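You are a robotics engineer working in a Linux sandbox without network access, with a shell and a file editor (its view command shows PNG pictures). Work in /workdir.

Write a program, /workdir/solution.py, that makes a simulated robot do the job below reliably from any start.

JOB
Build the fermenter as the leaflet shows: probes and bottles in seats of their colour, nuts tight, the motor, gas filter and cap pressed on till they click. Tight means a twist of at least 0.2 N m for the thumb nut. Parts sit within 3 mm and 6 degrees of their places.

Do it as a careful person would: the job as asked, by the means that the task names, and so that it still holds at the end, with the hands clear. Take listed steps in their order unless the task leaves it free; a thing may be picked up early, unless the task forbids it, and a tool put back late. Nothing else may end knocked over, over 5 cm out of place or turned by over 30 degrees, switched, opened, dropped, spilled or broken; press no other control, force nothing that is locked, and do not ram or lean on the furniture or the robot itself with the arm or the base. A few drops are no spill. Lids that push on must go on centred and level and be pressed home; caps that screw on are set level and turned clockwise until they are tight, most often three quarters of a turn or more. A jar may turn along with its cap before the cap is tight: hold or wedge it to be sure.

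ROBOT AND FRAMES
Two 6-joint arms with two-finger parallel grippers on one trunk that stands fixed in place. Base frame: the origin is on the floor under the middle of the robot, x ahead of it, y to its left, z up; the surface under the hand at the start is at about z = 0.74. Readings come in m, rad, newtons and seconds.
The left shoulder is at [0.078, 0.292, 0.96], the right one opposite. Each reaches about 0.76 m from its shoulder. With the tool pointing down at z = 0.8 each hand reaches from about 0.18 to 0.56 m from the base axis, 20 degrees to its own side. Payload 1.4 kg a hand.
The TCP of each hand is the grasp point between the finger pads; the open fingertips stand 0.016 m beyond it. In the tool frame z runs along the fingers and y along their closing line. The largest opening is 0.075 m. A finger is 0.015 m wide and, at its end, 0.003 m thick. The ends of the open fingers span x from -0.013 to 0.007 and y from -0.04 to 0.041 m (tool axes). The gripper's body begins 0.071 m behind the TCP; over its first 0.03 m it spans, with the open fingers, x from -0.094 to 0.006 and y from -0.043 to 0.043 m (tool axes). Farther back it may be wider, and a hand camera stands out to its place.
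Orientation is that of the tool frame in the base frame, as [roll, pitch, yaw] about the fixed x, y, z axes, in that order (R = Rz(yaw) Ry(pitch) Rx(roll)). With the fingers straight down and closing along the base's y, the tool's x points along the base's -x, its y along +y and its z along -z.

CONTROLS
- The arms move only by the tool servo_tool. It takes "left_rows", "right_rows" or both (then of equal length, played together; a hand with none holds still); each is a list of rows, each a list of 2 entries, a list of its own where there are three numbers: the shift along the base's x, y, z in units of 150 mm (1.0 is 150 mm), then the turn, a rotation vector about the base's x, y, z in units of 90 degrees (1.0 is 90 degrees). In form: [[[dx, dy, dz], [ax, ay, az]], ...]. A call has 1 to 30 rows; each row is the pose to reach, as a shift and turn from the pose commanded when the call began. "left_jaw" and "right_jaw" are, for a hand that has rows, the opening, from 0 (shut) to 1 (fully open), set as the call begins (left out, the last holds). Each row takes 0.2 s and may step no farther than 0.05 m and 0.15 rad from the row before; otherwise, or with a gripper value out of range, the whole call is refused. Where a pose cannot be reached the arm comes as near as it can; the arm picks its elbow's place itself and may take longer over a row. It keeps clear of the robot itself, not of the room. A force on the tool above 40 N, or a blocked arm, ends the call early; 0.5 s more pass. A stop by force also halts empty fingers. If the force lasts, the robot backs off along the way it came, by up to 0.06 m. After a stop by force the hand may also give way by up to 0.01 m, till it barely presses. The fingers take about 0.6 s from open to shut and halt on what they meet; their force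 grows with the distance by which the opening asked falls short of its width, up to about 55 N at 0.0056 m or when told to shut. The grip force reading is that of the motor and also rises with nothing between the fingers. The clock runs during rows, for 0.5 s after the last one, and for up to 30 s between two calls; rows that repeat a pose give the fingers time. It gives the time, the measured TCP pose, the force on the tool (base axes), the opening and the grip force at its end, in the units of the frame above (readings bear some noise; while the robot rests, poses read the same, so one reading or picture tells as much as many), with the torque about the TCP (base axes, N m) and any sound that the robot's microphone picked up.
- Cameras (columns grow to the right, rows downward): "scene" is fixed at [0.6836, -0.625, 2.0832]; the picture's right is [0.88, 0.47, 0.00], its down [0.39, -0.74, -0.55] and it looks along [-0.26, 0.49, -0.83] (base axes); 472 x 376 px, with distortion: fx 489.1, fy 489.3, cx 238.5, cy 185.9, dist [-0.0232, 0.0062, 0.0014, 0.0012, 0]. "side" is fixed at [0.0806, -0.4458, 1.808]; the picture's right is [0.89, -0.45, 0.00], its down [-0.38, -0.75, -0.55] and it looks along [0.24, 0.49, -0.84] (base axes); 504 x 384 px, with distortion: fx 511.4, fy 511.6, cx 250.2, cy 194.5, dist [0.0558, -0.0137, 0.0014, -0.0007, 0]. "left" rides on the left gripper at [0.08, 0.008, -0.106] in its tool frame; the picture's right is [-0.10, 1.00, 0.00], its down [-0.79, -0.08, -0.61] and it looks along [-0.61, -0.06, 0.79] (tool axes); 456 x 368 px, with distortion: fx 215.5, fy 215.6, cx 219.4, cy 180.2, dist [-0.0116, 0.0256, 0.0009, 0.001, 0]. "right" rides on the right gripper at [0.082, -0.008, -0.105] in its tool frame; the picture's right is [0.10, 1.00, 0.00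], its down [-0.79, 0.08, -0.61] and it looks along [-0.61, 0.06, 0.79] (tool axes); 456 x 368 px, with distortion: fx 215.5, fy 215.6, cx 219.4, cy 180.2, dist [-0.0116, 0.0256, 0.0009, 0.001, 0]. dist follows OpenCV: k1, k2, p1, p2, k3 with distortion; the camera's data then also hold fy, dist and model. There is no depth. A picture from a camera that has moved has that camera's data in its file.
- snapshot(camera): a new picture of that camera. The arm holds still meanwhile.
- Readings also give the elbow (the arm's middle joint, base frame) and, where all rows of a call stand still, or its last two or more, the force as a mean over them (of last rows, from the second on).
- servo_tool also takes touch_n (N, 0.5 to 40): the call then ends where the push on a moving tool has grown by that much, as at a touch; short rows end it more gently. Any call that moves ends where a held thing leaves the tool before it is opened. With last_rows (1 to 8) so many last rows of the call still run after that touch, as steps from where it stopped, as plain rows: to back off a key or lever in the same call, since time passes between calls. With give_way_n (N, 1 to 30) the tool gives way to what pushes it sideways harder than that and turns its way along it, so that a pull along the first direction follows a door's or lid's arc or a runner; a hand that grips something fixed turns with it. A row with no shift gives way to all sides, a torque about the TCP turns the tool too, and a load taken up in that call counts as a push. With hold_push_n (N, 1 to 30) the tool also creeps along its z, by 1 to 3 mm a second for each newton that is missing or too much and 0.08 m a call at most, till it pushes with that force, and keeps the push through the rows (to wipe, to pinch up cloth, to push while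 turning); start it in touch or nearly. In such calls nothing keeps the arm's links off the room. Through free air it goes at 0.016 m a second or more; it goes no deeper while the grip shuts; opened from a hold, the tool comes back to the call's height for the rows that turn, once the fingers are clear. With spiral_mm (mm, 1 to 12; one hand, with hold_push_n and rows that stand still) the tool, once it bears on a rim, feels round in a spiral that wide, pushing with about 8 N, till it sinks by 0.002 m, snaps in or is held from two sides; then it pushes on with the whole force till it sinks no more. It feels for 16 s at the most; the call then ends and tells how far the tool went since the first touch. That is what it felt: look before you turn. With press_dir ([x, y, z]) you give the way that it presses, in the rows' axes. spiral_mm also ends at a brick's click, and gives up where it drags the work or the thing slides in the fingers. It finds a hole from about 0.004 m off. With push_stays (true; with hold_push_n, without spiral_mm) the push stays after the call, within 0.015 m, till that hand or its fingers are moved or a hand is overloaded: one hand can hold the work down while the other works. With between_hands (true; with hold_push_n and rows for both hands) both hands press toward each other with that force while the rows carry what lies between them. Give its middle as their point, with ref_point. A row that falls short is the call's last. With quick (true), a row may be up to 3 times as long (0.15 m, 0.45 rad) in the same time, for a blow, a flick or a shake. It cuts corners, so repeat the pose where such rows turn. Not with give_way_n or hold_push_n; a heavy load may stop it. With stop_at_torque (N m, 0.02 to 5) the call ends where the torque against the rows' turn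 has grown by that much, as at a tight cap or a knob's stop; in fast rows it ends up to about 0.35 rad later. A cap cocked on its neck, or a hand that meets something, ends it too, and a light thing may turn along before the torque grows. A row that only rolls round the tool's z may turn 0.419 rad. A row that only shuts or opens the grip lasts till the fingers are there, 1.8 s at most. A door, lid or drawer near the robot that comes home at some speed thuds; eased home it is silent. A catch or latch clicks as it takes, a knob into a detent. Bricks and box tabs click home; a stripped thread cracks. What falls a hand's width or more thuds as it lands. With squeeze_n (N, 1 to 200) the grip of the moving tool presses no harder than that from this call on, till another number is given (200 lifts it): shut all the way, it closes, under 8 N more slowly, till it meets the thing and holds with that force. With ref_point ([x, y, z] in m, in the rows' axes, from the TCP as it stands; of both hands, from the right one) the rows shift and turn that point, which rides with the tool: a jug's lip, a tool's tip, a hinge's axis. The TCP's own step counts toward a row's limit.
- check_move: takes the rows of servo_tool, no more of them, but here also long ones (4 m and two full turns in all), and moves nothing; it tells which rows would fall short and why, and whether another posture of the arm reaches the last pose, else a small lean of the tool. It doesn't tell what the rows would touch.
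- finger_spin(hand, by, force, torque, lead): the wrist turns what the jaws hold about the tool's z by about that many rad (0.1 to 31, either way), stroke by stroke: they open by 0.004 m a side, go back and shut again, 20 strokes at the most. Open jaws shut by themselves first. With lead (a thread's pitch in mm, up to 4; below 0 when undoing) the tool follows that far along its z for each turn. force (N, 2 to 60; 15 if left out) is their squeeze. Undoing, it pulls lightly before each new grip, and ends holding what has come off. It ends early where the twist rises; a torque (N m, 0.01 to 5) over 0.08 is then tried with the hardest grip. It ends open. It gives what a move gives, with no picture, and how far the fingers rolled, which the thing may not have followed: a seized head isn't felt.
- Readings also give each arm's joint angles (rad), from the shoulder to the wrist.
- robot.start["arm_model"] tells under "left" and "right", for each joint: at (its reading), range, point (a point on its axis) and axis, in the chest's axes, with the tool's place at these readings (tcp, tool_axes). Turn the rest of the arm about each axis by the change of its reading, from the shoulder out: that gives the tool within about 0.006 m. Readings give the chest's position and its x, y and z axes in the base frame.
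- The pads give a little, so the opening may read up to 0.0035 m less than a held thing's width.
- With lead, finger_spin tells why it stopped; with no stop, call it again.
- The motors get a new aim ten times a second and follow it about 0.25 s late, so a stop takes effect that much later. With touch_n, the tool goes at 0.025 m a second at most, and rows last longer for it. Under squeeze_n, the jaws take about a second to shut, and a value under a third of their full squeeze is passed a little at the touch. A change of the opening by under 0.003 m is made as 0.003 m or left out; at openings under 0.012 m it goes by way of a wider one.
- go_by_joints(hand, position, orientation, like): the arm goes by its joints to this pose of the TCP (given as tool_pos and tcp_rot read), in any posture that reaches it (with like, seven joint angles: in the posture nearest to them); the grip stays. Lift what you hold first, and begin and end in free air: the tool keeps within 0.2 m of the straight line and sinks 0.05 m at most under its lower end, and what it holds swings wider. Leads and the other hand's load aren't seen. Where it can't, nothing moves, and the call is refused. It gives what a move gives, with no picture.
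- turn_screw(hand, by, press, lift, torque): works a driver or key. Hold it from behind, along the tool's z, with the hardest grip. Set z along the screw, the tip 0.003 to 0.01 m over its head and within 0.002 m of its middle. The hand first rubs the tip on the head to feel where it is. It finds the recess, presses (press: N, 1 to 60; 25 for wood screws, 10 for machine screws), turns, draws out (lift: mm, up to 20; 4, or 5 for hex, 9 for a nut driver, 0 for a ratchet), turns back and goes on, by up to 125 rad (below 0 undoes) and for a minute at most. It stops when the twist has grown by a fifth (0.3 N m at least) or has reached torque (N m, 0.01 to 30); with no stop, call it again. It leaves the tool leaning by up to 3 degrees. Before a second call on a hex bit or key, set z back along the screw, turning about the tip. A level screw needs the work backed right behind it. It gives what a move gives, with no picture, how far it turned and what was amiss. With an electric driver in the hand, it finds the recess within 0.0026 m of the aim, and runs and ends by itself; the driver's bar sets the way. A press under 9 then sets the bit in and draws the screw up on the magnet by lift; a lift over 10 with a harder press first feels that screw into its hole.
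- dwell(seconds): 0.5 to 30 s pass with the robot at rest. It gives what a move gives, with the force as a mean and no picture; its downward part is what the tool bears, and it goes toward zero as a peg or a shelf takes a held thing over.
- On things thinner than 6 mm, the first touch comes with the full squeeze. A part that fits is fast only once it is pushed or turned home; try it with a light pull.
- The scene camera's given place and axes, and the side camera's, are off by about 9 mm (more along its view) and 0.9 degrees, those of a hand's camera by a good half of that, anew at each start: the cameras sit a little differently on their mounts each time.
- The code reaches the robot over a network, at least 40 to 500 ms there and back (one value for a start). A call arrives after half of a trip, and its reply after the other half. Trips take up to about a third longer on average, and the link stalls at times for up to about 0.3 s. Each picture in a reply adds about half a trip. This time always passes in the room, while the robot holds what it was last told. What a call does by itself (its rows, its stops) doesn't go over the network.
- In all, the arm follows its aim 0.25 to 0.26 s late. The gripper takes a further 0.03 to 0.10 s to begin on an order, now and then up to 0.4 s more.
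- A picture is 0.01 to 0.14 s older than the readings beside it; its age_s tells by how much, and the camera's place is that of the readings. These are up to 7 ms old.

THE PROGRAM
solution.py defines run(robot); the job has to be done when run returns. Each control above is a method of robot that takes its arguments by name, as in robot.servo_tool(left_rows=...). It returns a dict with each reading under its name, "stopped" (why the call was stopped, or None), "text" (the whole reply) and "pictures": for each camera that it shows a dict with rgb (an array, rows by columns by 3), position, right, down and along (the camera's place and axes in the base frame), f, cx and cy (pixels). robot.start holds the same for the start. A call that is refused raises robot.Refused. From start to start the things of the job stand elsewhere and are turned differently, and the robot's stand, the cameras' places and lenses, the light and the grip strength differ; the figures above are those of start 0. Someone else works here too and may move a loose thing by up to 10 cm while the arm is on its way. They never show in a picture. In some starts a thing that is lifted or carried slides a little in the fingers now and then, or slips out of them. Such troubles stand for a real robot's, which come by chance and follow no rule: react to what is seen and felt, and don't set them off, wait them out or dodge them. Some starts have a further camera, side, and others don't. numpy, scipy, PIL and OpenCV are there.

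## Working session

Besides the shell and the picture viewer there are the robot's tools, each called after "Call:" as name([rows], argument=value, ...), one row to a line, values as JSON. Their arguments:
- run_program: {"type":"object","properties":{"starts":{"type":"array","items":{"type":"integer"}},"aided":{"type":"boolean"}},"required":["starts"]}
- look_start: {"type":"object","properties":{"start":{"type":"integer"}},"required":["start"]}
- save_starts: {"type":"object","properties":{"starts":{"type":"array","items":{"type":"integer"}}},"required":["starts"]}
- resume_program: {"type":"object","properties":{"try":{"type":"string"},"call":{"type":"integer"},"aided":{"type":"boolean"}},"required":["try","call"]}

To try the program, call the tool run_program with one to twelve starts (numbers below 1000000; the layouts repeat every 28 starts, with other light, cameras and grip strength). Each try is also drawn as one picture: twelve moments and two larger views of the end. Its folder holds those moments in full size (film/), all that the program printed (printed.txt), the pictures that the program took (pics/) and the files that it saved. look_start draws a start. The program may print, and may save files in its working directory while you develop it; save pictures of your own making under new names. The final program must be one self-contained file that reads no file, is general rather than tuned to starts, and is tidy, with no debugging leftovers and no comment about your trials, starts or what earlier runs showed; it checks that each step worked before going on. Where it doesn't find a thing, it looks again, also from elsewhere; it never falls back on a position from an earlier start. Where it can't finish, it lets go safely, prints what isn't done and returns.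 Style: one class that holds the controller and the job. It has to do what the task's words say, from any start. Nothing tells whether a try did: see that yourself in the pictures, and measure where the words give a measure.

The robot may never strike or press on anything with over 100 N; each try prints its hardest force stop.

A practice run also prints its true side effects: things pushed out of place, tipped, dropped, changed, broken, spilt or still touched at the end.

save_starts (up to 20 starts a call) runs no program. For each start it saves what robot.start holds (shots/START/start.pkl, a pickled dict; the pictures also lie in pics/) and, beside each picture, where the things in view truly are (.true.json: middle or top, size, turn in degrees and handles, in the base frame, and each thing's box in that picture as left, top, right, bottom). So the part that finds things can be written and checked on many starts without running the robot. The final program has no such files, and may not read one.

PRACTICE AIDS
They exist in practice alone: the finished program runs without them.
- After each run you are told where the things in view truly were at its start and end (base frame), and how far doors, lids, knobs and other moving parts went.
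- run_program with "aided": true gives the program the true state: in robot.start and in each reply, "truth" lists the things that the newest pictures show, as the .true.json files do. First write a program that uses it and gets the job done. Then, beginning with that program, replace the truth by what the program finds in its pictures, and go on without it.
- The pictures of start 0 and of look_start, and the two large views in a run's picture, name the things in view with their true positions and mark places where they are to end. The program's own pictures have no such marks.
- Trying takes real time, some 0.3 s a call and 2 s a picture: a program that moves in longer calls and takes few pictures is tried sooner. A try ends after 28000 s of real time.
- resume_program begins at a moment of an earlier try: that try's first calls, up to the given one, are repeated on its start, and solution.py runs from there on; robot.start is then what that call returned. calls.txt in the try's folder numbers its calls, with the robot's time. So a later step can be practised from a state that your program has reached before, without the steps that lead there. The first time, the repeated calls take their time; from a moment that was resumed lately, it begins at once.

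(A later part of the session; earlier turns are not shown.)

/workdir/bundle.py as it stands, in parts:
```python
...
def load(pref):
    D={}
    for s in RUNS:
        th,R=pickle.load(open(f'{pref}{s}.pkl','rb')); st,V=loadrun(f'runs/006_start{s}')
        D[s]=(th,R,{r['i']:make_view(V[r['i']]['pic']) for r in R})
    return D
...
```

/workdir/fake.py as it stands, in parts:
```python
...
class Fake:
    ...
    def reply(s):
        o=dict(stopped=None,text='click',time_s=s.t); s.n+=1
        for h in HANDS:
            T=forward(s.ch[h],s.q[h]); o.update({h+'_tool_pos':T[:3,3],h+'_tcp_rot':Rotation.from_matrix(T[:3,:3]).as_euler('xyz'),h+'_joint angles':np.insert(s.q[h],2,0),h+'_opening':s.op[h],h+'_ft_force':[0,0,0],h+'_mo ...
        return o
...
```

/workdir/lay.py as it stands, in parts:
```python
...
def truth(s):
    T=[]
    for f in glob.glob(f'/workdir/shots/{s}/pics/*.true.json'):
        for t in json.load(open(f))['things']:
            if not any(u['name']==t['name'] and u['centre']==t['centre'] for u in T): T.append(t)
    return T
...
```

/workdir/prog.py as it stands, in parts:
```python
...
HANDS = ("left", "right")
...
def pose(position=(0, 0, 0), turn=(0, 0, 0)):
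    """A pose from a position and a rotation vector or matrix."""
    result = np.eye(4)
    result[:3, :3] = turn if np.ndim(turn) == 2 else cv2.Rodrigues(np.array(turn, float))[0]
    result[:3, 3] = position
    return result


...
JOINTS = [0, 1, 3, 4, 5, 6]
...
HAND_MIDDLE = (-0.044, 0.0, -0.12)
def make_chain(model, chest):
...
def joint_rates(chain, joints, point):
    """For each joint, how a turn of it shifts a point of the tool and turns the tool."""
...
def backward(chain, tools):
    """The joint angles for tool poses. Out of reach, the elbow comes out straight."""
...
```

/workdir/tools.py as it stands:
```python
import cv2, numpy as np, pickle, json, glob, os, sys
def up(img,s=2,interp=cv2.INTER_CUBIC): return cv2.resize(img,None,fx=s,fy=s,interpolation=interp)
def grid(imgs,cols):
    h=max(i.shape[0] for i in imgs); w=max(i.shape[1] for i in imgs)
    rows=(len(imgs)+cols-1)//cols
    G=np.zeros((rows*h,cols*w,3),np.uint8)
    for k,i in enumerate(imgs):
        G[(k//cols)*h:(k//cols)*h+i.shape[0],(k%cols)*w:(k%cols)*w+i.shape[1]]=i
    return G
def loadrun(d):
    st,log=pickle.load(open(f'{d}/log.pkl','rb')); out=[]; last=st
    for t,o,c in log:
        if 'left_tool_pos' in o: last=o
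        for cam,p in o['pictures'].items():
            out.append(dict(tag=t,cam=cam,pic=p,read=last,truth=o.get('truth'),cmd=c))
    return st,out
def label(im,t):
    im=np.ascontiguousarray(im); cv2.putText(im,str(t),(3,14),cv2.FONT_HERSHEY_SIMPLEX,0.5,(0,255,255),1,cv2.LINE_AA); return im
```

```bash
cd /workdir && sed -n '/STEP 7/,/Traceback/p' runs/018_start10/log.txt | grep 'STEP\|plan\|dip\|press\|LET\|jaws (0,\|REPLY' | sed 's/^\[\([0-9]*\) p\([0-9]*\) \([0-9]*s\) c[0-9]*\]/\1 \2 \3/; s/ M \[.*//; s/  */ /g' | cut -c1-170; echo; sed -n '/STEP 2/,/Traceback/p' runs/018_start5/log.txt | tail -12 | sed 's/  */ /g'| cut -c1-170
```

```text
662 75 1328s ==== STEP 7 stirrer
662 75 1328s plan right cost 0.9 [ 357.3 -489.6 871.6] tilt 25 hd -30 home
667 76 1342s jaws (0,) op 35.2 F [ 0.5 0. -0.6]
692 79 1383s dip in berth [ -1. -1.2 101.8] axis [14.9 24.4] gates [112.4 15.9] dq [-0.8 3. -2.8 1.9 0.3 1.2] op 35.2 F [-0.6 -1.7 -1.4]
707 80 1407s dip in berth [-2. -3. 7.2] axis [15.3 24.3] gates [112.4 15.9] dq [ 0.2 23.6 2.5 -5.8 0.8 -0.5] op 35.2 F [-1.1 -1.2 -2. ]
710 80 1412s press (4,) False in berth [ 0.3 -0.4 2. ] axis [-3.6 1.9] op 35.2 F [0.1 0. 1.8]
713 81 1416s LET GO stirrer True in berth [ 0.9 -0.3 0.3] axis [-10.1 1.6] TRUE [ 0.3 -0.3 114. ] z [ 42. 186.] tilt 0 yaw 47.0 est [ 0.2 -0.5 113.7]
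713 81 1416s ==== STEP 8 green tube
713 81 1416s plan right cost 5.8 [ 477.9 -231.5 881.6] tilt 30 hd 0 home
718 82 1428s jaws (0,) op 16.7 F [-0.7 0.6 -0.2]
739 85 1463s dip in berth [-0.7 -1.1 94.9] axis [ 4.9 17.6] gates [106.4] dq [-0.8 -2.5 6.5 -5.1 0.5 1.1] op 16.7 F [-0.1 -0.6 -0.1]
742 85 1470s press (4,) False in berth [-0.4 -1.3 1. ] axis [-1.9 8.3] op 16.7 F [0.3 1.1 3. ]
745 86 1474s LET GO green tube True in berth [ 0.4 -0.7 0.6] axis [-5.3 6.9] TRUE [ 11.3 33.7 113. ] z [ 40. 186.] tilt 0 yaw -30.0 est [ 11.3 33.7 113.1]
745 86 1474s ==== STEP 9 black tube
745 86 1474s plan right cost 7.0 [ 483.3 -365.5 881.8] tilt 20 hd -120 home
751 87 1492s jaws (0,) op 16.9 F [-1.3 0.6 -1.1]
765 90 1516s dip in berth [ -1.9 -1.4 100.2] axis [30.6 10.6] gates [108.4] dq [-1. 25.1 10.8 -7.1 -0.3 0.2] op 16.7 F [-1.1 -0.4 -0.1]
768 90 1523s press (4,) False in berth [ 0.3 -0.2 -0.4] axis [ 4.6 -8.4] op 16.7 F [0.6 0.6 2.2]
771 91 1528s LET GO black tube True in berth [ 0. 0.4 -0.9] axis [ 4.2 -7.7] TRUE [ 11.3 -35.3 109. ] z [ 38. 180.] tilt 0 yaw -45.0 est [ 11.5 -34.7 107.6]
771 91 1528s ==== STEP 10 blue probe
771 91 1528s plan right cost 10.0 [ 479.9 -272.1 881.9] tilt 41 hd -60 home
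778 92 1543s jaws (0,) op 16.7 F [ 0.4 -0.1 1.1]
800 95 1579s dip in berth [ 1.1 0. 95.8] axis [-0.8 10.8] gates [100.5] dq [-0.3 4.7 -2.2 -0.9 2.3 0.6] op 16.7 F [0.8 0.4 1. ]
803 95 1586s press (4,) False in berth [ 0.8 -0.5 0.8] axis [-2.3 7.4] op 16.7 F [0.6 2.9 3.3]
806 96 1590s LET GO blue probe True in berth [-0.4 -0.5 1. ] axis [1.8 3.3] TRUE [-28.7 20.7 116. ] z [ 46. 186.] tilt 0 yaw -45.0 est [-29.3 20.7 116.4]
806 96 1590s ==== STEP 11 yellow probe
806 96 1590s plan right cost 3.2 [ 478.8 -186.6 882.3] tilt 15 hd 15 home
814 97 1607s jaws (0,) op 16.7 F [ 0.2 -0.1 0.6]
834 100 1639s dip in berth [-1.3 -1.6 78.8] axis [ 3.5 24.1] gates [90.5] dq [ 0.7 -1.4 8.5 -4.9 1.9 0.8] op 16.7 F [-1.1 -1.4 -1. ]
837 100 1646s press (4,) False in berth [ 0. -0. 0.4] axis [-4.3 5.8] op 16.7 F [-0.9 -1.8 2.1]
840 101 1650s LET GO yellow probe True in berth [-0.9 -0.4 0.8] axis [0.6 2.9] TRUE [-28.7 -21.3 116. ] z [ 56. 176.] tilt 0 yaw -59.0 est [-30. -21.6 116.2]
840 101 1650s ==== STEP 12 motor
840 101 1650s plan left cost 0.5 [ 252.7 -157.2 785. ] tilt 15 hd -75 home
850 102 1678s jaws (0,) op 39.6 F [ 1. -1.9 0.6]
872 105 1713s dip in berth [-0.4 0. 1.4] axis [-23.6 -4.2] gates [10.] dq [ 0.2 1.5 -1.1 0.4 1.4 1.1] op 39.6 F [ 0.7 -0.1 3.1]
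875 105 1718s REPLY [('heard', 'snap')]
878 105 1722s press (28,) False in berth [-1.6 -0.7 0.1] axis [-25.4 11.2] op 39.6 F [ 1.4 -0.8 5. ]
881 106 1726s LET GO motor True in berth [ 0.1 -0.5 0.6] axis [-2. 2.9] 
881 106 1726s ==== STEP 13 condenser
881 106 1726s plan right cost 4.1 [ 478.8 -320.8 941.1] tilt 25 hd 0 home
887 107 1744s jaws (0,) op 10.6 F [-0.6 0.3 1.7]
906 110 1776s dip in berth [-0.4 -0.2 1.5] axis [19.4 16.8] gates [24.3] dq [ 1. 0.9 -4.2 2.3 1.2 -0.4] op 10.8 F [3.2 2.1 0.7]
909 110 1780s press (4,) False in berth [-0.2 -0.1 0.7] axis [-7.7 -4.8] op 10.8 F [2.5 1.9 4.3]
912 111 1784s LET GO condenser True in berth [-0.5 1.8 0.4] axis [ 0.3 -16.8] TRUE [ 36.3 -0.3 172. ] z [122. 222.] tilt 0 yaw -3.0 est [ 35.7 0.6 171.9]
912 111 1784s ==== STEP 14 cap
912 111 1784s plan right cost 3.3 [540. -2.3 758.1] tilt 30 hd 30 home
922 112 1806s jaws (0,) op 23.1 F [-0.5 -0.3 0.8]
942 115 1837s dip in berth [-0.1 0.9 5.3] axis [24. 0.2] gates [10.6] dq [ 2.3 7.3 3.3 -1. 3.1 2.1] op 23.1 F [-0.6 -1.4 0.9]
945 115 1842s REPLY [('heard', 'snap')]
948 115 1847s press (28,) False in berth [ 0.8 -1.3 0.4] axis [ 4.4 22.2] op 23.1 F [-0.4 -0.9 4.4]
951 116 1851s LET GO cap True in berth [ 0.4 -1.2 0.9] axis [11. 29.2] 
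951 116 1851s ==== STEP 15 filter
951 116 1851s plan right cost 11.6 [ 575.2 -127.1 764.1] tilt 20 hd -30 [238.8 166.9 740. ]
960 117 1872s jaws (0,) op 24.6 F [ 1.4 0.2 -0.2]
968 119 1890s press (2,) False in berth [-0.2 2. 0.6] axis [ 2. -4.6] op 24.6 F [-0.7 -0.6 0.1]
971 120 1894s LET GO filter True in berth [0.3 2. 0.8] axis [ 3.8 -14.6] 
971 120 1894s plan left cost 2.8 [239.3 170.7 766. ] tilt 6 hd -90 home
980 121 1923s jaws (0,) op 24.9 F [ 1.7 -1. 0.9]
997 124 1955s dip in berth [-0.9 0.3 3.5] axis [-24.7 5.6] gates [10.3] dq [ 1.1 0.5 -0.7 0.3 0. -0.9] op 24.9 F [ 1.4 -0.3 2.5]
1000 124 1960s REPLY [('heard', 'snap')]
1003 124 1964s press (28,) False in berth [-1.3 0.6 1.4] axis [-12.1 19.6] op 24.9 F [1.4 0. 5.2]
1006 125 1968s LET GO filter True in berth [-0.7 -0.6 1.8] axis [-9.3 25.4] 
1006 125 1968s ==== STEP 16 acid bottle
1006 125 1968s plan left cost 2.4 [ 339.4 -198.7 816. ] tilt 30 hd -60 home
1020 126 1998s jaws (0,) op 35.2 F [ 1.7 -1.9 1.5]

[114 p32 229s c22] cross l [330.1 -10.7 899.2] tilt 5 hd 3 err [ 1.4 -1.3 -2.2]
[115 p33 229s c22] look l base:0.45/378/0.9 rack:0.80/151/0.2 vessel:0.65/78/1.4 cage:0.52/113/1.4 ring:0.63/141/0.2 nut:0.76/29/0.9 nut:0.71/15/0.5 green :0.74/30/0.7 bl
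[115 p33 229s c22] hold moved [0. 0.1 0. ][ 0.2 -0.7 -0.7] TRUE [ 2.3 -3.3 144. ] z [135. 152.] tilt 0 yaw -140.0 est [ 1.9 -2.5 144.4]
[116 p33 231s c22] slide err [ 1.1 -2.4 1.5] op 10.1 F [-0.7 0.7 -0.7] M [-0.02, -0.02, 0.05]
[119 p33 234s c22] steer [ 0.8 -1.1] -> [-0. -0.4] 3
[120 p34 234s c23] look l base:0.44/372/0.8 rack:0.78/147/0.2 vessel:0.58/66/0.3 cage:0.48/122/0.2 ring:0.64/142/0.3 nut:0.74/29/0.3 nut:0.66/10/0.1 stirre:0.38/3/0.6 gre
[120 p34 234s c23] hold moved [ 0. 0. -0.][-0.3 0. -0.9] TRUE [ 1.3 -1.3 135. ] z [127. 143.] tilt 0 yaw -140.0 est [ 1.7 -1.3 135.8]
[127 p34 243s c23] steer [0.4 0.1] -> [-0.1 -0.1] 7
[128 p34 245s c23] dip in berth [-1.6 0.4 7.9] axis [ 21.7 -12. ] gates [12.] dq [ 1.6 28.3 2.3 -2.4 0.7 -1. ] op 10.1 F [-0.7 0.3 0.5] M [0.04, 0.01, -0.04]
[129 p34 246s c23] slide err [-0.8 0.4 7.2] op 10.1 F [0.6 0.4 2.8] M [0.06, 0.03, 0.01]
[131 p34 249s c23] press (4,) False in berth [-0.5 -0.2 7.3] axis [-1.9 2.5] op 10.1 F [-0.3 -0.2 1.7] M [-0.01, -0.02, 0.01]
[131 p34 249s c23] Traceback (most recent call last):
```

```bash
cd /workdir && for s in 14 10 5; do echo start $s; ls -l --time-style=+%H:%M:%S runs/018_start$s | awk '{print $6,$7}' | sort | tr '\n' ' ' | sed 's/.pkl//g'; echo; grep 'STEP\|END' runs/018_start$s/log.txt | sed 's/==== STEP//' | tr '\n' ' '; echo; done; free -m; df -h /workdir | tail -1
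```

```text
start 14
  00:00:00 calls.txt 00:00:00 film.png 05:47:34 solution.py 05:50:08 state0 05:50:52 state1 05:51:29 state2 05:52:28 state3 05:53:38 state4 05:56:02 state5 05:59:01 state6 06:02:19 stateT 06:33:40 state7 06:35:33 state8 06:36:34 state9 06:37:33 state10 06:38:54 state11 06:39:46 state12 06:41:20 state13 06:41:23 looks 06:41:23 pics 06:41:27 calls 06:41:27 log.txt 06:41:27 printed.txt 06:42:09 film 
[79 p32 192s c23]  0 vessel [111 p37 240s c24]  1 cage [132 p42 274s c26]  2 ring [163 p47 319s c28]  3 head [198 p53 369s c30]  4 nut [246 p60 494s c33]  5 nut [302 p67 622s c36]  6 nut [701 p94 1195s c49]  7 stirrer [751 p100 1264s c51]  8 green tube [781 p105 1315s c52]  9 black tube [810 p110 1364s c54]  10 blue probe [851 p116 1429s c55]  11 yellow probe [879 p121 1472s c57]  12 motor [917 p126 1529s c59]  13 condenser [924 p127 1542s c59] END mem 307 
start 10
  00:00:00 calls.txt 00:00:00 film.png 05:47:33 solution.py 05:48:59 state0 05:49:55 state1 05:50:37 state2 05:51:20 state3 05:52:44 state4 05:56:13 state5 05:59:45 state6 06:03:36 stateT 06:36:34 state7 06:38:09 state8 06:39:55 state9 06:41:05 state10 06:43:34 state11 06:45:01 state12 06:48:24 state13 06:50:31 state14 06:52:15 state15 06:55:04 state16 06:55:09 looks 06:55:09 pics 06:55:16 calls 06:55:16 log.txt 06:55:16 printed.txt 06:55:55 film 
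[38 p14 100s c13]  0 vessel [71 p19 161s c14]  1 cage [98 p24 210s c16]  2 ring [119 p29 250s c17]  3 head [160 p35 319s c19]  4 nut [228 p42 487s c22]  5 nut [291 p50 651s c25]  6 nut [662 p75 1328s c37]  7 stirrer [713 p81 1416s c39]  8 green tube [745 p86 1474s c40]  9 black tube [771 p91 1528s c42]  10 blue probe [806 p96 1590s c43]  11 yellow probe [840 p101 1650s c45]  12 motor [881 p106 1726s c47]  13 condenser [912 p111 1784s c48]  14 cap [951 p116 1851s c50]  15 filter [1006 p125 1968s c55]  16 acid bottle [1020 p126 1998s c56] END mem 263 
start 5
  00:00:00 calls.txt 00:00:00 film.png 05:47:33 solution.py 05:49:22 state0 05:50:06 state1 05:50:43 state2 05:51:10 looks 05:51:10 pics 05:51:29 calls 05:51:29 log.txt 05:51:29 printed.txt 05:52:00 film 
[49 p20 117s c19]  0 vessel [79 p25 168s c20]  1 cage [107 p30 211s c21]  2 ring [131 p34 249s c23] END mem 281 
               total        used        free      shared  buff/cache   available
Mem:            3984         335        3516          13         356        3649
Swap:              0           0           0
/dev/vda        252G  2.3G   79G   3% /
```

```bash
cd /workdir
sed -n '/STEP 13/,/Traceback/p' runs/018_start14/log.txt | sed 's/  */ /g'| cut -c1-200; sed -n '/STEP 16/,/Traceback/p' runs/018_start10/log.txt | sed 's/  */ /g'| cut -c1-200;  sed -n '/STEP 7/,/STEP 9/p' runs/018_start10/log.txt | grep -v 'look\|jaws'| sed 's/ M \[.*//;s/  */ /g'| cut -c1-150; python - <<'E'
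from lay import *
for t in truth(3)+truth(15): print(t['name'],t['size'],end='; ')
E
```

```text
[917 p126 1529s c59] ==== STEP 13 condenser
[917 p126 1529s c59] plan right cost 6.2 [ 426.6 -284.2 940.8] tilt 35 hd 0 home
[918 p126 1534s c59] cross r [ 426.6 -284.2 976.8] tilt 35 hd 0 err [-1.9 -0.1 -4. ]
[919 p127 1534s c59] look r rack:0.96/69/0.6 conden:0.51/66/0.9
[920 p127 1537s c59] slide err [ 0.7 -1.5 1.7] op 29.9 F [ 0. -0.2 0.3] M [0.0, 0.01, 0.0]
[923 p127 1540s c59] steer [ 0.7 -1.5] -> [0.6 0.3] 3
[924 p127 1542s c59] jaws (0,) op 0.0 F [ 0.4 -0.6 -0.1] M [-0.01, -0.01, 0.0] 30.6
[924 p127 1542s c59] Traceback (most recent call last):
[1006 p125 1968s c55] ==== STEP 16 acid bottle
[1006 p125 1968s c55] plan left cost 2.4 [ 339.4 -198.7 816. ] tilt 30 hd -60 home
[1009 p125 1980s c56] cross l [ 339.4 -198.7 857. ] tilt 30 hd -60 err [-2.1 -0.5 -0.3]
[1010 p126 1980s c56] look l rack:0.84/133/0.6 acid b:0.81/84/1.7 vial:0.72/34/0.5
[1011 p126 1983s c56] slide err [-3.3 -1.5 5.3] op 44.9 F [0.3 0.1 0.4] M [0.04, -0.03, -0.02]
[1019 p126 1995s c56] steer [-3.3 -1.5] -> [-0.9 1.5] 8
[1020 p126 1998s c56] jaws (0,) op 35.2 F [ 1.7 -1.9 1.5] M [0.07, 0.01, 0.03] 35.8
[1020 p126 1998s c56] Traceback (most recent call last):
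[662 p75 1328s c37] ==== STEP 7 stirrer
[662 p75 1328s c37] plan right cost 0.9 [ 357.3 -489.6 871.6] tilt 25 hd -30 home
[664 p75 1336s c37] cross r [ 357.3 -489.6 925.6] tilt 25 hd -30 err [ 0.3 1.4 -4.4]
[666 p76 1340s c37] slide err [-0.5 0.5 -3. ] op 54.3 F [ 0.3 0.5 -0.9]
[666 p76 1340s c37] steer [-0.5 0.5] -> [-0.5 0.5] 0
[668 p76 1344s c38] slide err [-1.9 1.3 -4.5] op 35.2 F [ 0.4 0.1 -1.6]
[669 p77 1344s c38] hold moved [-0.2 -0. -0.2][ 3.3 5.9 -1.5] TRUE [ -25.7 -547.4 107. ] z [ 34. 179.] tilt 1 yaw -28.0 est [ -24.9 -549. 107. ]
[671 p77 1353s c38] cross r [ 378.4 58.6 1035.9] tilt 25 hd 45 err [-1.6 -1.8 -5.3]
[672 p78 1353s c38] hold moved [ 0.2 0. -0.1][ 0.8 0.1 -0.4] TRUE [ -1.7 -3.3 235. ] z [162. 307.] tilt 1 yaw 47.0 est [ -2. -2.4 234.9]
[673 p78 1355s c38] slide err [ 0.2 1. -10.5] op 35.2 F [-0.4 0.3 -3.1]
[674 p78 1357s c38] slide err [-0.3 0.6 -8.7] op 35.2 F [ 0.6 1.2 -2.6]
[682 p78 1369s c38] steer [-1.8 -1.6] -> [-0.6 -1. ] 8
[683 p79 1369s c38] hold moved [ 0.1 0. -0. ][-0.3 -1.2 0.1] TRUE [ 0.3 -0.3 220. ] z [147. 292.] tilt 1 yaw 47.0 est [ -0.1 -0.2 219.8]
[691 p79 1381s c38] steer [-0.5 -0.9] -> [-0.1 -0.2] 8
[692 p79 1383s c38] dip in berth [ -1. -1.2 101.8] axis [14.9 24.4] gates [112.4 15.9] dq [-0.8 3. -2.8 1.9 0.3 1.2] op 35.2 F [-0.6 -1.7 -1.4]
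[693 p79 1386s c38] slide err [-1.5 -0.9 -4. ] op 35.2 F [ 1.7 1.9 -1.5]
[694 p79 1388s c38] slide err [-2.6 -1.6 -4.9] op 35.2 F [ 0.8 0.8 -1.3]
[702 p79 1400s c38] steer [-3.2 -2.3] -> [-0.1 -0.2] 8
[703 p80 1400s c39] hold moved [ 0.1 -0. -0. ][-0. -0.4 0. ] TRUE [ 1.3 -1.3 132. ] z [ 60. 204.] tilt 0 yaw 47.0 est [ 1.1 -1. 132.3]
[706 p80 1405s c39] steer [ 0.7 -0.8] -> [ 0. -0.1] 3
[707 p80 1407s c39] dip in berth [-2. -3. 7.2] axis [15.3 24.3] gates [112.4 15.9] dq [ 0.2 23.6 2.5 -5.8 0.8 -0.5] op 35.2 F [-1.1 -1.2 -2. ]
[708 p80 1409s c39] slide err [-0.3 -0.4 2. ] op 35.2 F [-0.4 0.2 0.9]
[710 p80 1412s c39] press (4,) False in berth [ 0.3 -0.4 2. ] axis [-3.6 1.9] op 35.2 F [0.1 0. 1.8]
[712 p80 1416s c39] slide err [-0.4 0.6 -5.1] op 43.3 F [-0.8 -1.5 -1.6]
[713 p81 1416s c39] LET GO stirrer True in berth [ 0.9 -0.3 0.3] axis [-10.1 1.6] TRUE [ 0.3 -0.3 114. ] z [ 42. 186.] tilt 0 yaw 47.0 est [ 0.2 -0.5 
[713 p81 1416s c39] ==== STEP 8 green tube
[713 p81 1416s c39] plan right cost 5.8 [ 477.9 -231.5 881.6] tilt 30 hd 0 home
[714 p81 1421s c39] cross r [ 477.9 -231.5 941.6] tilt 30 hd 0 err [-3.5 1.7 -4.4]
[716 p82 1424s c39] slide err [ 0.3 0.8 -0.8] op 35.2 F [ 0.6 -0.3 -0.2]
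[717 p82 1426s c39] steer [0.3 0.8] -> [0.3 0.4] 1
[719 p82 1432s c39] slide err [-1.4 0.3 -7.7] op 16.7 F [-0.2 -1. -0.1]
[720 p83 1432s c39] hold moved [-0.2 -0.1 -0.2][-4.4 8.4 2.3] TRUE [ 98.2 -293.4 197. ] z [124. 271.] tilt 1 yaw -90.0 est [ 97.4 -294.1 198. ]
[721 p83 1437s c39] cross r [ 391.1 93.4 1025.9] tilt 30 hd 60 err [-2.1 -1.6 -4.3]
[722 p84 1437s c40] hold moved [ 0.1 -0. -0.2][ 0.6 -2.2 -0.4] TRUE [ 9.3 33.7 229. ] z [156. 302.] tilt 0 yaw -31.0 est [ 9.2 32.8 229.7]
[723 p84 1439s c40] slide err [-1.1 1.4 -6.6] op 16.7 F [2.9 2.1 0.9]
[724 p84 1441s c40] slide err [-1.3 1.2 -2.6] op 16.7 F [-0.4 0.9 0.5]
[732 p84 1453s c40] steer [-1.9 0.3] -> [-0.6 -1. ] 8
[733 p85 1453s c40] hold moved [ 0.1 0. -0.1][ 0.9 0.2 -0.5] TRUE [ 11.3 33.7 209. ] z [136. 282.] tilt 1 yaw -30.0 est [ 10.8 32.9 209.7]
[738 p85 1461s c40] steer [-0.2 -1.7] -> [ 0.1 -0. ] 5
[739 p85 1463s c40] dip in berth [-0.7 -1.1 94.9] axis [ 4.9 17.6] gates [106.4] dq [-0.8 -2.5 6.5 -5.1 0.5 1.1] op 16.7 F [-0.1 -0.6 -0.1]
[740 p85 1467s c40] slide err [-0.7 -0.3 1. ] op 16.7 F [-0.2 0.3 2.9]
[742 p85 1470s c40] press (4,) False in berth [-0.4 -1.3 1. ] axis [-1.9 8.3] op 16.7 F [0.3 1.1 3. ]
[744 p85 1474s c40] slide err [-1. -0.6 -8. ] op 24.9 F [ 0.3 0.4 -0.1]
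[745 p86 1474s c40] LET GO green tube True in berth [ 0.4 -0.7 0.6] axis [-5.3 6.9] TRUE [ 11.3 33.7 113. ] z [ 40. 186.] tilt 0 yaw -30.0 est [ 11.3 
[745 p86 1474s c40] ==== STEP 9 black tube
culture vessel [0.116, 0.116, 0.105]; baffle cage [0.102, 0.102, 0.088]; sealing ring [0.126, 0.126, 0.016]; fermenter head [0.173, 0.155, 0.03]; stirrer [0.036, 0.036, 0.144]; blue acidity probe [0.018, 0.018, 0.14]; yellow temperature probe [0.018, 0.018, 0.12]; black sampling tube [0.018, 0.018, 0.142]; green gas tube [0.018, 0.018, 0.146]; red condenser [0.022, 0.022, 0.1]; acid bottle [0.036, 0.036, 0.076]; alkali bottle [0.036, 0.036, 0.076]; inoculum vial [0.022, 0.022, 0.064]; thumb nut [0.028, 0.028, 0.019]; thumb nut [0.028, 0.028, 0.019]; thumb nut [0.028, 0.028, 0.019]; culture vessel [0.116, 0.116, 0.105]; baffle cage [0.102, 0.102, 0.088]; sealing ring [0.126, 0.126, 0.016]; fermenter head [0.173, 0.155, 0.03]; stirrer [0.036, 0.036, 0.144]; blue acidity probe [0.018, 0.018, 0.14]; yellow temperature probe [0.018, 0.018, 0.12]; black sampling tube [0.018, 0.018, 0.142]; green gas tube [0.018, 0.018, 0.146]; red condenser [0.022, 0.022, 0.1]; acid bottle [0.036, 0.036, 0.076]; alkali bottle [0.036, 0.036, 0.076]; inoculum vial [0.022, 0.022, 0.064]; thumb nut [0.028, 0.028, 0.019]; thumb nut [0.028, 0.028, 0.019]; thumb nut [0.028, 0.028, 0.019]; 
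```

```bash
cd /workdir && cat > cl.py <<'E'
import pickle,glob
from prog import *
np.set_printoptions(precision=1,suppress=True,linewidth=200)
def calls(run):
    d=glob.glob(f'runs/{run}')[0]; st=int(d.split('start')[-1]); f=open(d+'/calls.pkl','rb')
    try: S=pickle.load(open(d+'/start.pkl','rb'))
    except Exception: S=pickle.load(open(f'shots/{st}/start.pkl','rb'))
    ch={h:make_chain(S['arm_model'][h],S['chest position']) for h in HANDS}; aim={}; q={}; out=[]; t=0
    while 1:
        try: n,name,k,o=pickle.load(f)
        except Exception: return out
        for h in HANDS:
            T=pose(o[h+'_tool_pos'],Rotation.from_euler('xyz',o[h+'_tcp_rot']).as_matrix()); j=np.array(o[h+'_joint angles'])[JOINTS]; j+=np.clip(backward(ch[h],T)-j,-.006,.006)
            if name=='go_by_joints' and k['hand']==h: aim[h]=pose(k['position'],Rotation.from_euler('xyz',k['orientation']).as_matrix())
            if h+'_rows' in k and h in aim:
                A=np.array([pose(aim[h][:3,3]+np.array(s)*.15,pose(turn=np.array(w)*np.pi/2)[:3,:3]@aim[h][:3,:3]) for s,w in k[h+'_rows']]); aim[h]=A[-1]
                out.append(Record(n=n,h=h,chain=ch[h],aims=backward(ch[h],A),q0=q[h],q=j,o=o,k=k,dt=o['time_s']-t))
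            q[h]=j
        t=o['time_s']
E
python - <<'E'
from cl import *
C=calls('018_start10')
for c in C:
    if 673<=c.n<=692 or 724<=c.n<=739: print(c.n,'pulse',(c.aims[0]-c.q0)*1e3,'dq',(c.q-c.q0)*1e3,'end lag',(c.aims[-1]-c.q)*1e3)
E
python ov.py 018_start14 "[127]" 1 3 228,150,200,200; cp v/a.png v/b.png; ls runs/018_start14/film
```

```text
673 pulse [ -4.9 -51.3  77.8 -79.5 -19.3  16. ] dq [ -0.1  -3.4  64.9 -54.8  -0.7   4.8] end lag [ -2.4 -28.8  -1.2 -10.1  -3.3  -0.6]
674 pulse [ -3.7 -32.9 -25.3  10.6 -17.5  -7.7] dq [  0.3  -0.8 -17.5  15.1  -1.5   0.1] end lag [ -2.7 -21.5  -6.8  -8.7  -2.4  -0.8]
675 pulse [ -0.   -4.6  -3.1 -24.4  -0.5   0.2] dq [ 0.   0.5  2.7 -8.3 -0.4 -0.3] end lag [-0.  -5.  -5.8 -3.  -0.1  0.5]
676 pulse [ -0.   -4.6  -3.1 -15.3  -0.5   0.2] dq [ 0.6 -0.1  0.6 -0.5  0.3  0.6] end lag [-0.6 -4.5 -3.7 -8.1 -0.7 -0.3]
677 pulse [ -0.   -4.6  -3.1 -16.6  11.8   0.2] dq [-0.8  0.1  0.1  0.1  2.6 -0.7] end lag [ 0.8 -4.7 -3.2 -9.1  0.6  1. ]
678 pulse [ -0.   -4.6  -3.1 -18.8  10.9   0.2] dq [ 0.8 -0.6  9.3 -5.3  2.5 -0. ] end lag [ -0.8  -4.  -12.4  -4.3   0.5   0.3]
679 pulse [ -0.   -4.6  -3.1 -17.3  -0.4   0.2] dq [-1.   1.6 -1.4  1.7 -2.1 -1.7] end lag [  1.   -6.2  -1.7 -10.8   1.7   1.9]
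680 pulse [ -0.   -4.6  -3.1 -19.6  -0.4   0.2] dq [ 0.1  1.8  2.7 -2.4  1.7  2. ] end lag [-0.1 -6.4 -5.8 -7.4 -2.1 -1.8]
681 pulse [ -0.   -4.6  -3.1 -20.5  -0.4   0.2] dq [ 0.2 -1.   2.9 -1.9  0.1  0.2] end lag [-0.2 -3.6 -5.9 -8.2 -0.5  0.1]
682 pulse [ -0.   -4.6  -3.1 -22.   -0.4   0.2] dq [-0.  -0.2  0.7 -0.5  0.   0. ] end lag [ -0.   -4.4  -3.8 -10.   -0.4   0.2]
684 pulse [ -0.   -4.6  -3.1 -18.5 -10.4   0.2] dq [-0.8  2.9 -3.5  2.5 -1.6 -0.6] end lag [  0.8  -7.4   0.4 -11.9  -1.8   0.8]
685 pulse [ -0.   -4.6  -3.1 -19.9  -9.4   0.2] dq [-0.3 -0.2  0.8 -0.6 -0.1 -0.3] end lag [ 0.3 -4.4 -3.9 -9.3 -3.   0.5]
686 pulse [ -0.   -4.6  -3.1 -22.  -10.1   0.2] dq [ 0.2 -0.6  1.4 -0.8  0.1  0.2] end lag [-0.2 -4.  -4.5 -9.7 -3.4  0.1]
687 pulse [ -0.   -4.6  -3.1 -24.9 -11.1   0.2] dq [ 0.3 -0.3  1.4 -1.   0.1  0.3] end lag [ -0.3  -4.2  -4.5 -10.3  -3.8  -0.1]
688 pulse [ -0.   -4.6  -3.1 -27.2 -12.2   0.2] dq [ 0.5 -1.   9.9 -8.8  0.4 -1.4] end lag [ -0.5  -3.6 -13.   -3.2  -4.3   1.6]
689 pulse [ -0.   -4.6  -3.1 -21.5 -13.6   0.2] dq [-0.4  0.4  0.4 -0.2 -2.4  1.5] end lag [  0.4  -5.   -3.5 -10.1  -1.9  -1.3]
690 pulse [ -0.   -4.6  -3.1 -22.6  -0.4   0.2] dq [-0.3 -2.3  7.1 -4.8 -0.1 -0.3] end lag [  0.3  -2.3 -10.2  -5.9  -0.3   0.5]
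691 pulse [ -0.   -4.6  -3.1 -19.8  10.3   0.2] dq [ 2.   0.6 -0.8  0.6  4.  -0. ] end lag [ -2.   -5.2  -2.3 -10.4  -1.2   0.2]
692 pulse [-0.   9.9 -3.1 -5.5 -0.4  0.2] dq [-0.8  3.  -2.8  1.9  0.3  1.2] end lag [ 0.8  2.3 -0.2 -7.3 -0.7 -1. ]
724 pulse [ -7.  -23.  -44.2  30.5 -17.8  14.4] dq [ -0.4  -1.7 -23.2  17.6  -0.4   4.4] end lag [-4.2 -2.2 -8.8  2.4 -2.1 -1.7]
725 pulse [ -0.   -1.2  -0.8 -15.2  17.1   0.1] dq [  1.3  -0.9  10.1 -11.6   3.9   0.4] end lag [ -1.3  -0.3 -10.9   5.8   1.   -0.4]
726 pulse [-0.  -1.2 -0.8 -1.9 18.1  0. ] dq [ 1.1  0.2 15.9 -6.5  5.5 -1.4] end lag [ -1.1  -1.4 -16.7   4.6  -0.3   1.4]
727 pulse [ -0.   -1.2  -0.8 -14.1  -0.2   0. ] dq [ 0.5  0.   9.2 -7.2 -0.5  2. ] end lag [ -0.5  -1.2 -10.    1.7   0.2  -1.9]
728 pulse [ -0.   -1.2  -0.8 -10.2  -0.3   0. ] dq [-0.9  1.5  2.1 -1.6 -0.2 -0.9] end lag [ 0.9 -2.8 -2.9 -2.8 -0.   0.9]
729 pulse [ -0.   -1.2  -0.8 -12.9  -0.3   0. ] dq [-0.3  0.3  0.7 -1.  -0.2 -0.3] end lag [ 0.3 -1.5 -1.6 -4.1 -0.1  0.3]
730 pulse [ -0.   -1.2  -0.8 -15.3  -0.3   0. ] dq [ 0.1 -1.5 11.6 -8.  -0.8 -0.1] end lag [ -0.1   0.2 -12.4   2.1   0.5   0.1]
731 pulse [ -0.   -1.2  -0.8 -12.7  -0.3   0. ] dq [ 0.5  3.2 -2.7  1.5 -0.5  0.3] end lag [-0.5 -4.4  1.8 -6.6  0.3 -0.2]
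732 pulse [ -0.   -1.2  -0.8 -13.7  -0.3   0. ] dq [ 0.3 -0.4  1.9 -1.5  0.2  0.3] end lag [-0.3 -0.8 -2.8 -3.8 -0.4 -0.2]
734 pulse [ -0.   -1.2  -0.8 -16.6 -14.2   0. ] dq [ 0.8 -1.1  2.2 -2.1 -0.7  0.8] end lag [-0.8 -0.1 -3.  -4.2 -3.8 -0.7]
735 pulse [ -0.   -1.2  -0.8 -18.4 -16.9   0. ] dq [-0.3  0.5 -0.5  0.4 -3.2 -2. ] end lag [ 0.3 -1.8 -0.3 -7.1 -2.1  2.1]
736 pulse [ -0.   -1.2  -0.8 -20.9  -0.3   0.1] dq [ 0.1 -1.   2.  -2.  -0.1  0.2] end lag [-0.1 -0.2 -2.9 -5.5 -0.2 -0.1]
737 pulse [ -0.   -1.2  -0.8 -22.1  -0.3   0.1] dq [ 1.   0.5 -0.8  0.   2.5  0.9] end lag [-1.  -1.7 -0.  -7.9 -2.8 -0.8]
738 pulse [ -0.   -1.2  -0.8 -24.4  13.8   0. ] dq [-0.3  0.9  5.8 -6.9  1.8 -0.2] end lag [ 0.3 -2.1 -6.7 -1.6  2.1  0.3]
739 pulse [-0.  14.  -0.8 -1.8 -0.3  0. ] dq [-0.8 -2.5  6.5 -5.1  0.5  1.1] end lag [ 0.8 10.7 -7.3  3.3 -0.8 -1.1]
00_0s.png
01_38s.png
02_104s.png
03_154s.png
04_257s.png
05_355s.png
06_544s.png
07_749s.png
08_925s.png
09_1080s.png
10_1336s.png
11_1542s.png
```

```bash
cd /workdir && cat > t2.py <<'E'
from cl import *
for run in ['018_start10','018_start14','018_start5','015_start27','015_start3']:
  C=calls(run)
  for h in HANDS:
    line=run[4:]+h[0]
    for j in range(6):
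        X=[];Y=[]
        for c in C:
            if c.h!=h or len(c.aims)<6 or c.k.get('quick') or abs(c.aims[-2]-c.aims[-4]).max()>1e-5 or c.o[h+'_finger_force']>5 and (c.o[h+'_opening']<.008 or c.o[h+'_opening']>.034 or abs(c.o[h+'_ft_force'][2])>1.9): continue
            d=c.aims[-4,j]-c.aims[-1,j]; s=np.sign(d)
            if abs(c.q[j]-c.q0[j])<.03 or (s*np.diff(c.aims[-6:-3,j])).min()<.003: continue
            g=joint_rates(c.chain,c.q,HAND_MIDDLE)[j,2]; X.append([s,g,s*abs(g),1]); Y.append((c.aims[-2,j]-c.q[j])*1e3)
        X=np.array(X);Y=np.array(Y)
        if len(Y)<8: continue
        def f(cols): w=np.linalg.lstsq(X[:,cols],Y,rcond=None)[0]; return w,np.sqrt(((X[:,cols]@w-Y)**2).sum()/(len(Y)-len(cols)))
        if j in(0,4,5): w,r=f([0]); line+=f' J{j+1} {w[0]:.0f}~{r:.1f}'
        else:
            w,r=f([0,1]); w2,r2=f([0,1,2]); w3,r3=f([0,1,2,3]); line+=f'\n   J{j+1} n{len(Y)} {f([0,3])[1]:.1f} | {w} {r:.1f} | {w2} {r2:.1f} | {w3} {r3:.1f} g {X[:,1].min():.2f}..{X[:,1].max():.2f}'
    print(line)
E
python t2.py
```

```text
start10l J1 3~4.6
   J2 n33 6.7 | [14.2 -3.9] 6.7 | [-3.9  2.7 58.3] 5.3 | [-5.4 20.2 64.5  5.6] 5.2 g -0.54..-0.18
   J3 n53 9.0 | [14.5 37.9] 9.0 | [ 0.2 37.5 56.6] 8.9 | [ 1.  30.1 53.3 -1.9] 9.0 g -0.31..-0.13
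   J4 n58 6.4 | [  14.  -109.5] 7.0 | [  13.2 -117.5   38.8] 7.0 | [14.   1.   6.6  4.1] 6.5 g -0.06..0.02 J5 15~4.5 J6 15~3.1
start10r J1 2~4.1
   J2 n37 7.0 | [17.6  6.3] 7.0 | [ 0.  11.5 50. ] 5.4 | [-0.  13.4 50.2  0.7] 5.4 g -0.52..-0.18
   J3 n62 7.1 | [14.7 17.1] 7.1 | [ 6.  16.8 32.3] 7.1 | [ 3.9 36.1 39.7  5.3] 7.1 g -0.31..-0.14
   J4 n59 5.0 | [ 12.9 -28. ] 4.9 | [ 11.4 -29.8  44.3] 4.8 | [ 11.3 -79.3  48.   -2.2] 4.8 g -0.07..0.00 J5 14~5.0 J6 12~3.3
start14l J1 6~4.5
   J2 n49 7.6 | [16.   1.3] 7.6 | [-4.7  6.9 62. ] 6.1 | [-5.2 17.1 64.1  3.5] 6.1 g -0.49..-0.17
   J3 n78 8.1 | [14.9 21.8] 8.2 | [ 2.  20.9 49.8] 8.1 | [ 2.5 -0.2 48.3 -5.6] 8.2 g -0.31..-0.18
   J4 n80 5.4 | [ 15.5 -71.3] 5.6 | [ 15.3 -72.1   6.8] 5.7 | [ 15.7 -13.5  -7.6   1.9] 5.5 g -0.06..0.02 J5 17~3.4 J6 16~4.8
start14r J1 4~4.7
   J2 n27 5.5 | [19.3 10.6] 5.5 | [ 0.4 12.  55.9] 4.4 | [-0.9 -2.2 59.4 -5. ] 4.4 g -0.45..-0.22
   J3 n38 9.8 | [17.4 14.4] 9.7 | [ 1.1 13.7 57.4] 9.7 | [-11.1  92.4  98.9  22.8] 9.7 g -0.32..-0.20
   J4 n36 7.5 | [16.2  0.8] 7.5 | [  9.  -13.2 178.6] 6.4 | [  9.  -12.7 178.4   0. ] 6.5 g -0.07..-0.00 J5 14~3.5 J6 12~2.8
start5l J1 5~3.2
   J2 n17 4.4 | [16.9  2.1] 4.3 | [ 24.2  -0.  -24.8] 4.2 | [ 22.1  26.9 -15.8   8.1] 4.1 g -0.45..-0.22
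   J3 n21 9.3 | [11.9 12.4] 9.3 | [11.1 12.4  3.3] 9.6 | [ 15.7 -19.9 -13.8  -8.8] 9.8 g -0.32..-0.16
   J4 n20 5.5 | [ 15.2 -14.6] 5.6 | [ 12.  -38.2 118.5] 5.4 | [ 12.2   3.8 109.1   1.5] 5.5 g -0.07..-0.00 J5 14~2.8 J6 12~3.0
start5r J1 5~2.8
   J2 n13 5.1 | [15.2  4.1] 5.0 | [ 3.9  8.2 35.9] 4.5 | [ 6.9 28.3 29.   6.9] 4.4 g -0.45..-0.20
   J3 n14 6.5 | [10.8  3.5] 6.5 | [-6.4  4.3 61.6] 6.7 | [  19.7 -120.5  -33.1  -34.6] 6.8 g -0.32..-0.26
   J4 n11 2.9 | [11.8 98.4] 2.1 | [ 12.  102.9 -10.8] 2.2 | [ 12.2 115.6 -19.    0.4] 2.4 g -0.06..-0.00 J5 15~2.0 J6 15~2.2
start27l J1 6~2.4
   J2 n23 6.3 | [15.5  1.5] 6.3 | [-6.   8.2 69.3] 4.1 | [-5.7 15.9 69.3  2.5] 4.2 g -0.45..-0.17
   J3 n26 4.2 | [14.9 13.6] 4.0 | [ 7.4 14.  30. ] 4.0 | [-3.9 87.7 74.6 18.8] 3.6 g -0.30..-0.17
   J4 n27 3.6 | [13.7  1.9] 3.7 | [ 14.2  24.  -45.2] 3.7 | [ 13.6 -46.3   1.4  -1.4] 3.7 g -0.05..0.01 J5 19~3.6 J6 14~4.5
start27r
start3l J1 4~2.9
   J2 n11 3.7 | [15.9 -7.2] 3.6 | [-0.8  4.  57.4] 2.6 | [-0.5 -3.5 55.1 -2.2] 2.7 g -0.43..-0.19
   J3 n13 4.0 | [15.2 16.6] 4.0 | [ 3.5 15.6 41.9] 4.2 | [-15.6  91.7 107.9  21.8] 4.3 g -0.30..-0.25
   J4 n10 5.2 | [12.8 -6.1] 5.2 | [  9.  -21.7 126. ] 5.3 | [  10.  -109.1  105.    -3.1] 5.5 g -0.05..-0.01 J5 15~3.5 J6 11~2.5
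start3r J1 4~3.4
   J2 n14 3.8 | [18.2 -2.7] 3.8 | [ 0.9  3.3 52.4] 2.3 | [ 0.5  1.8 53.4 -0.6] 2.4 g -0.42..-0.22
   J3 n11 3.8 | [16.9 20.5] 3.7 | [ 40.5  17.1 -83.9] 3.6 | [ 40.5  17.5 -83.7   0.1] 3.9 g -0.32..-0.26
   J4 n12 3.4 | [ 16.2 -21.8] 3.5 | [ 17.6 -12.2 -36.8] 3.7 | [ 17.2  95.3 -51.    4.8] 3.4 g -0.07..-0.02 J5 14~3.5 J6 15~4.0
```

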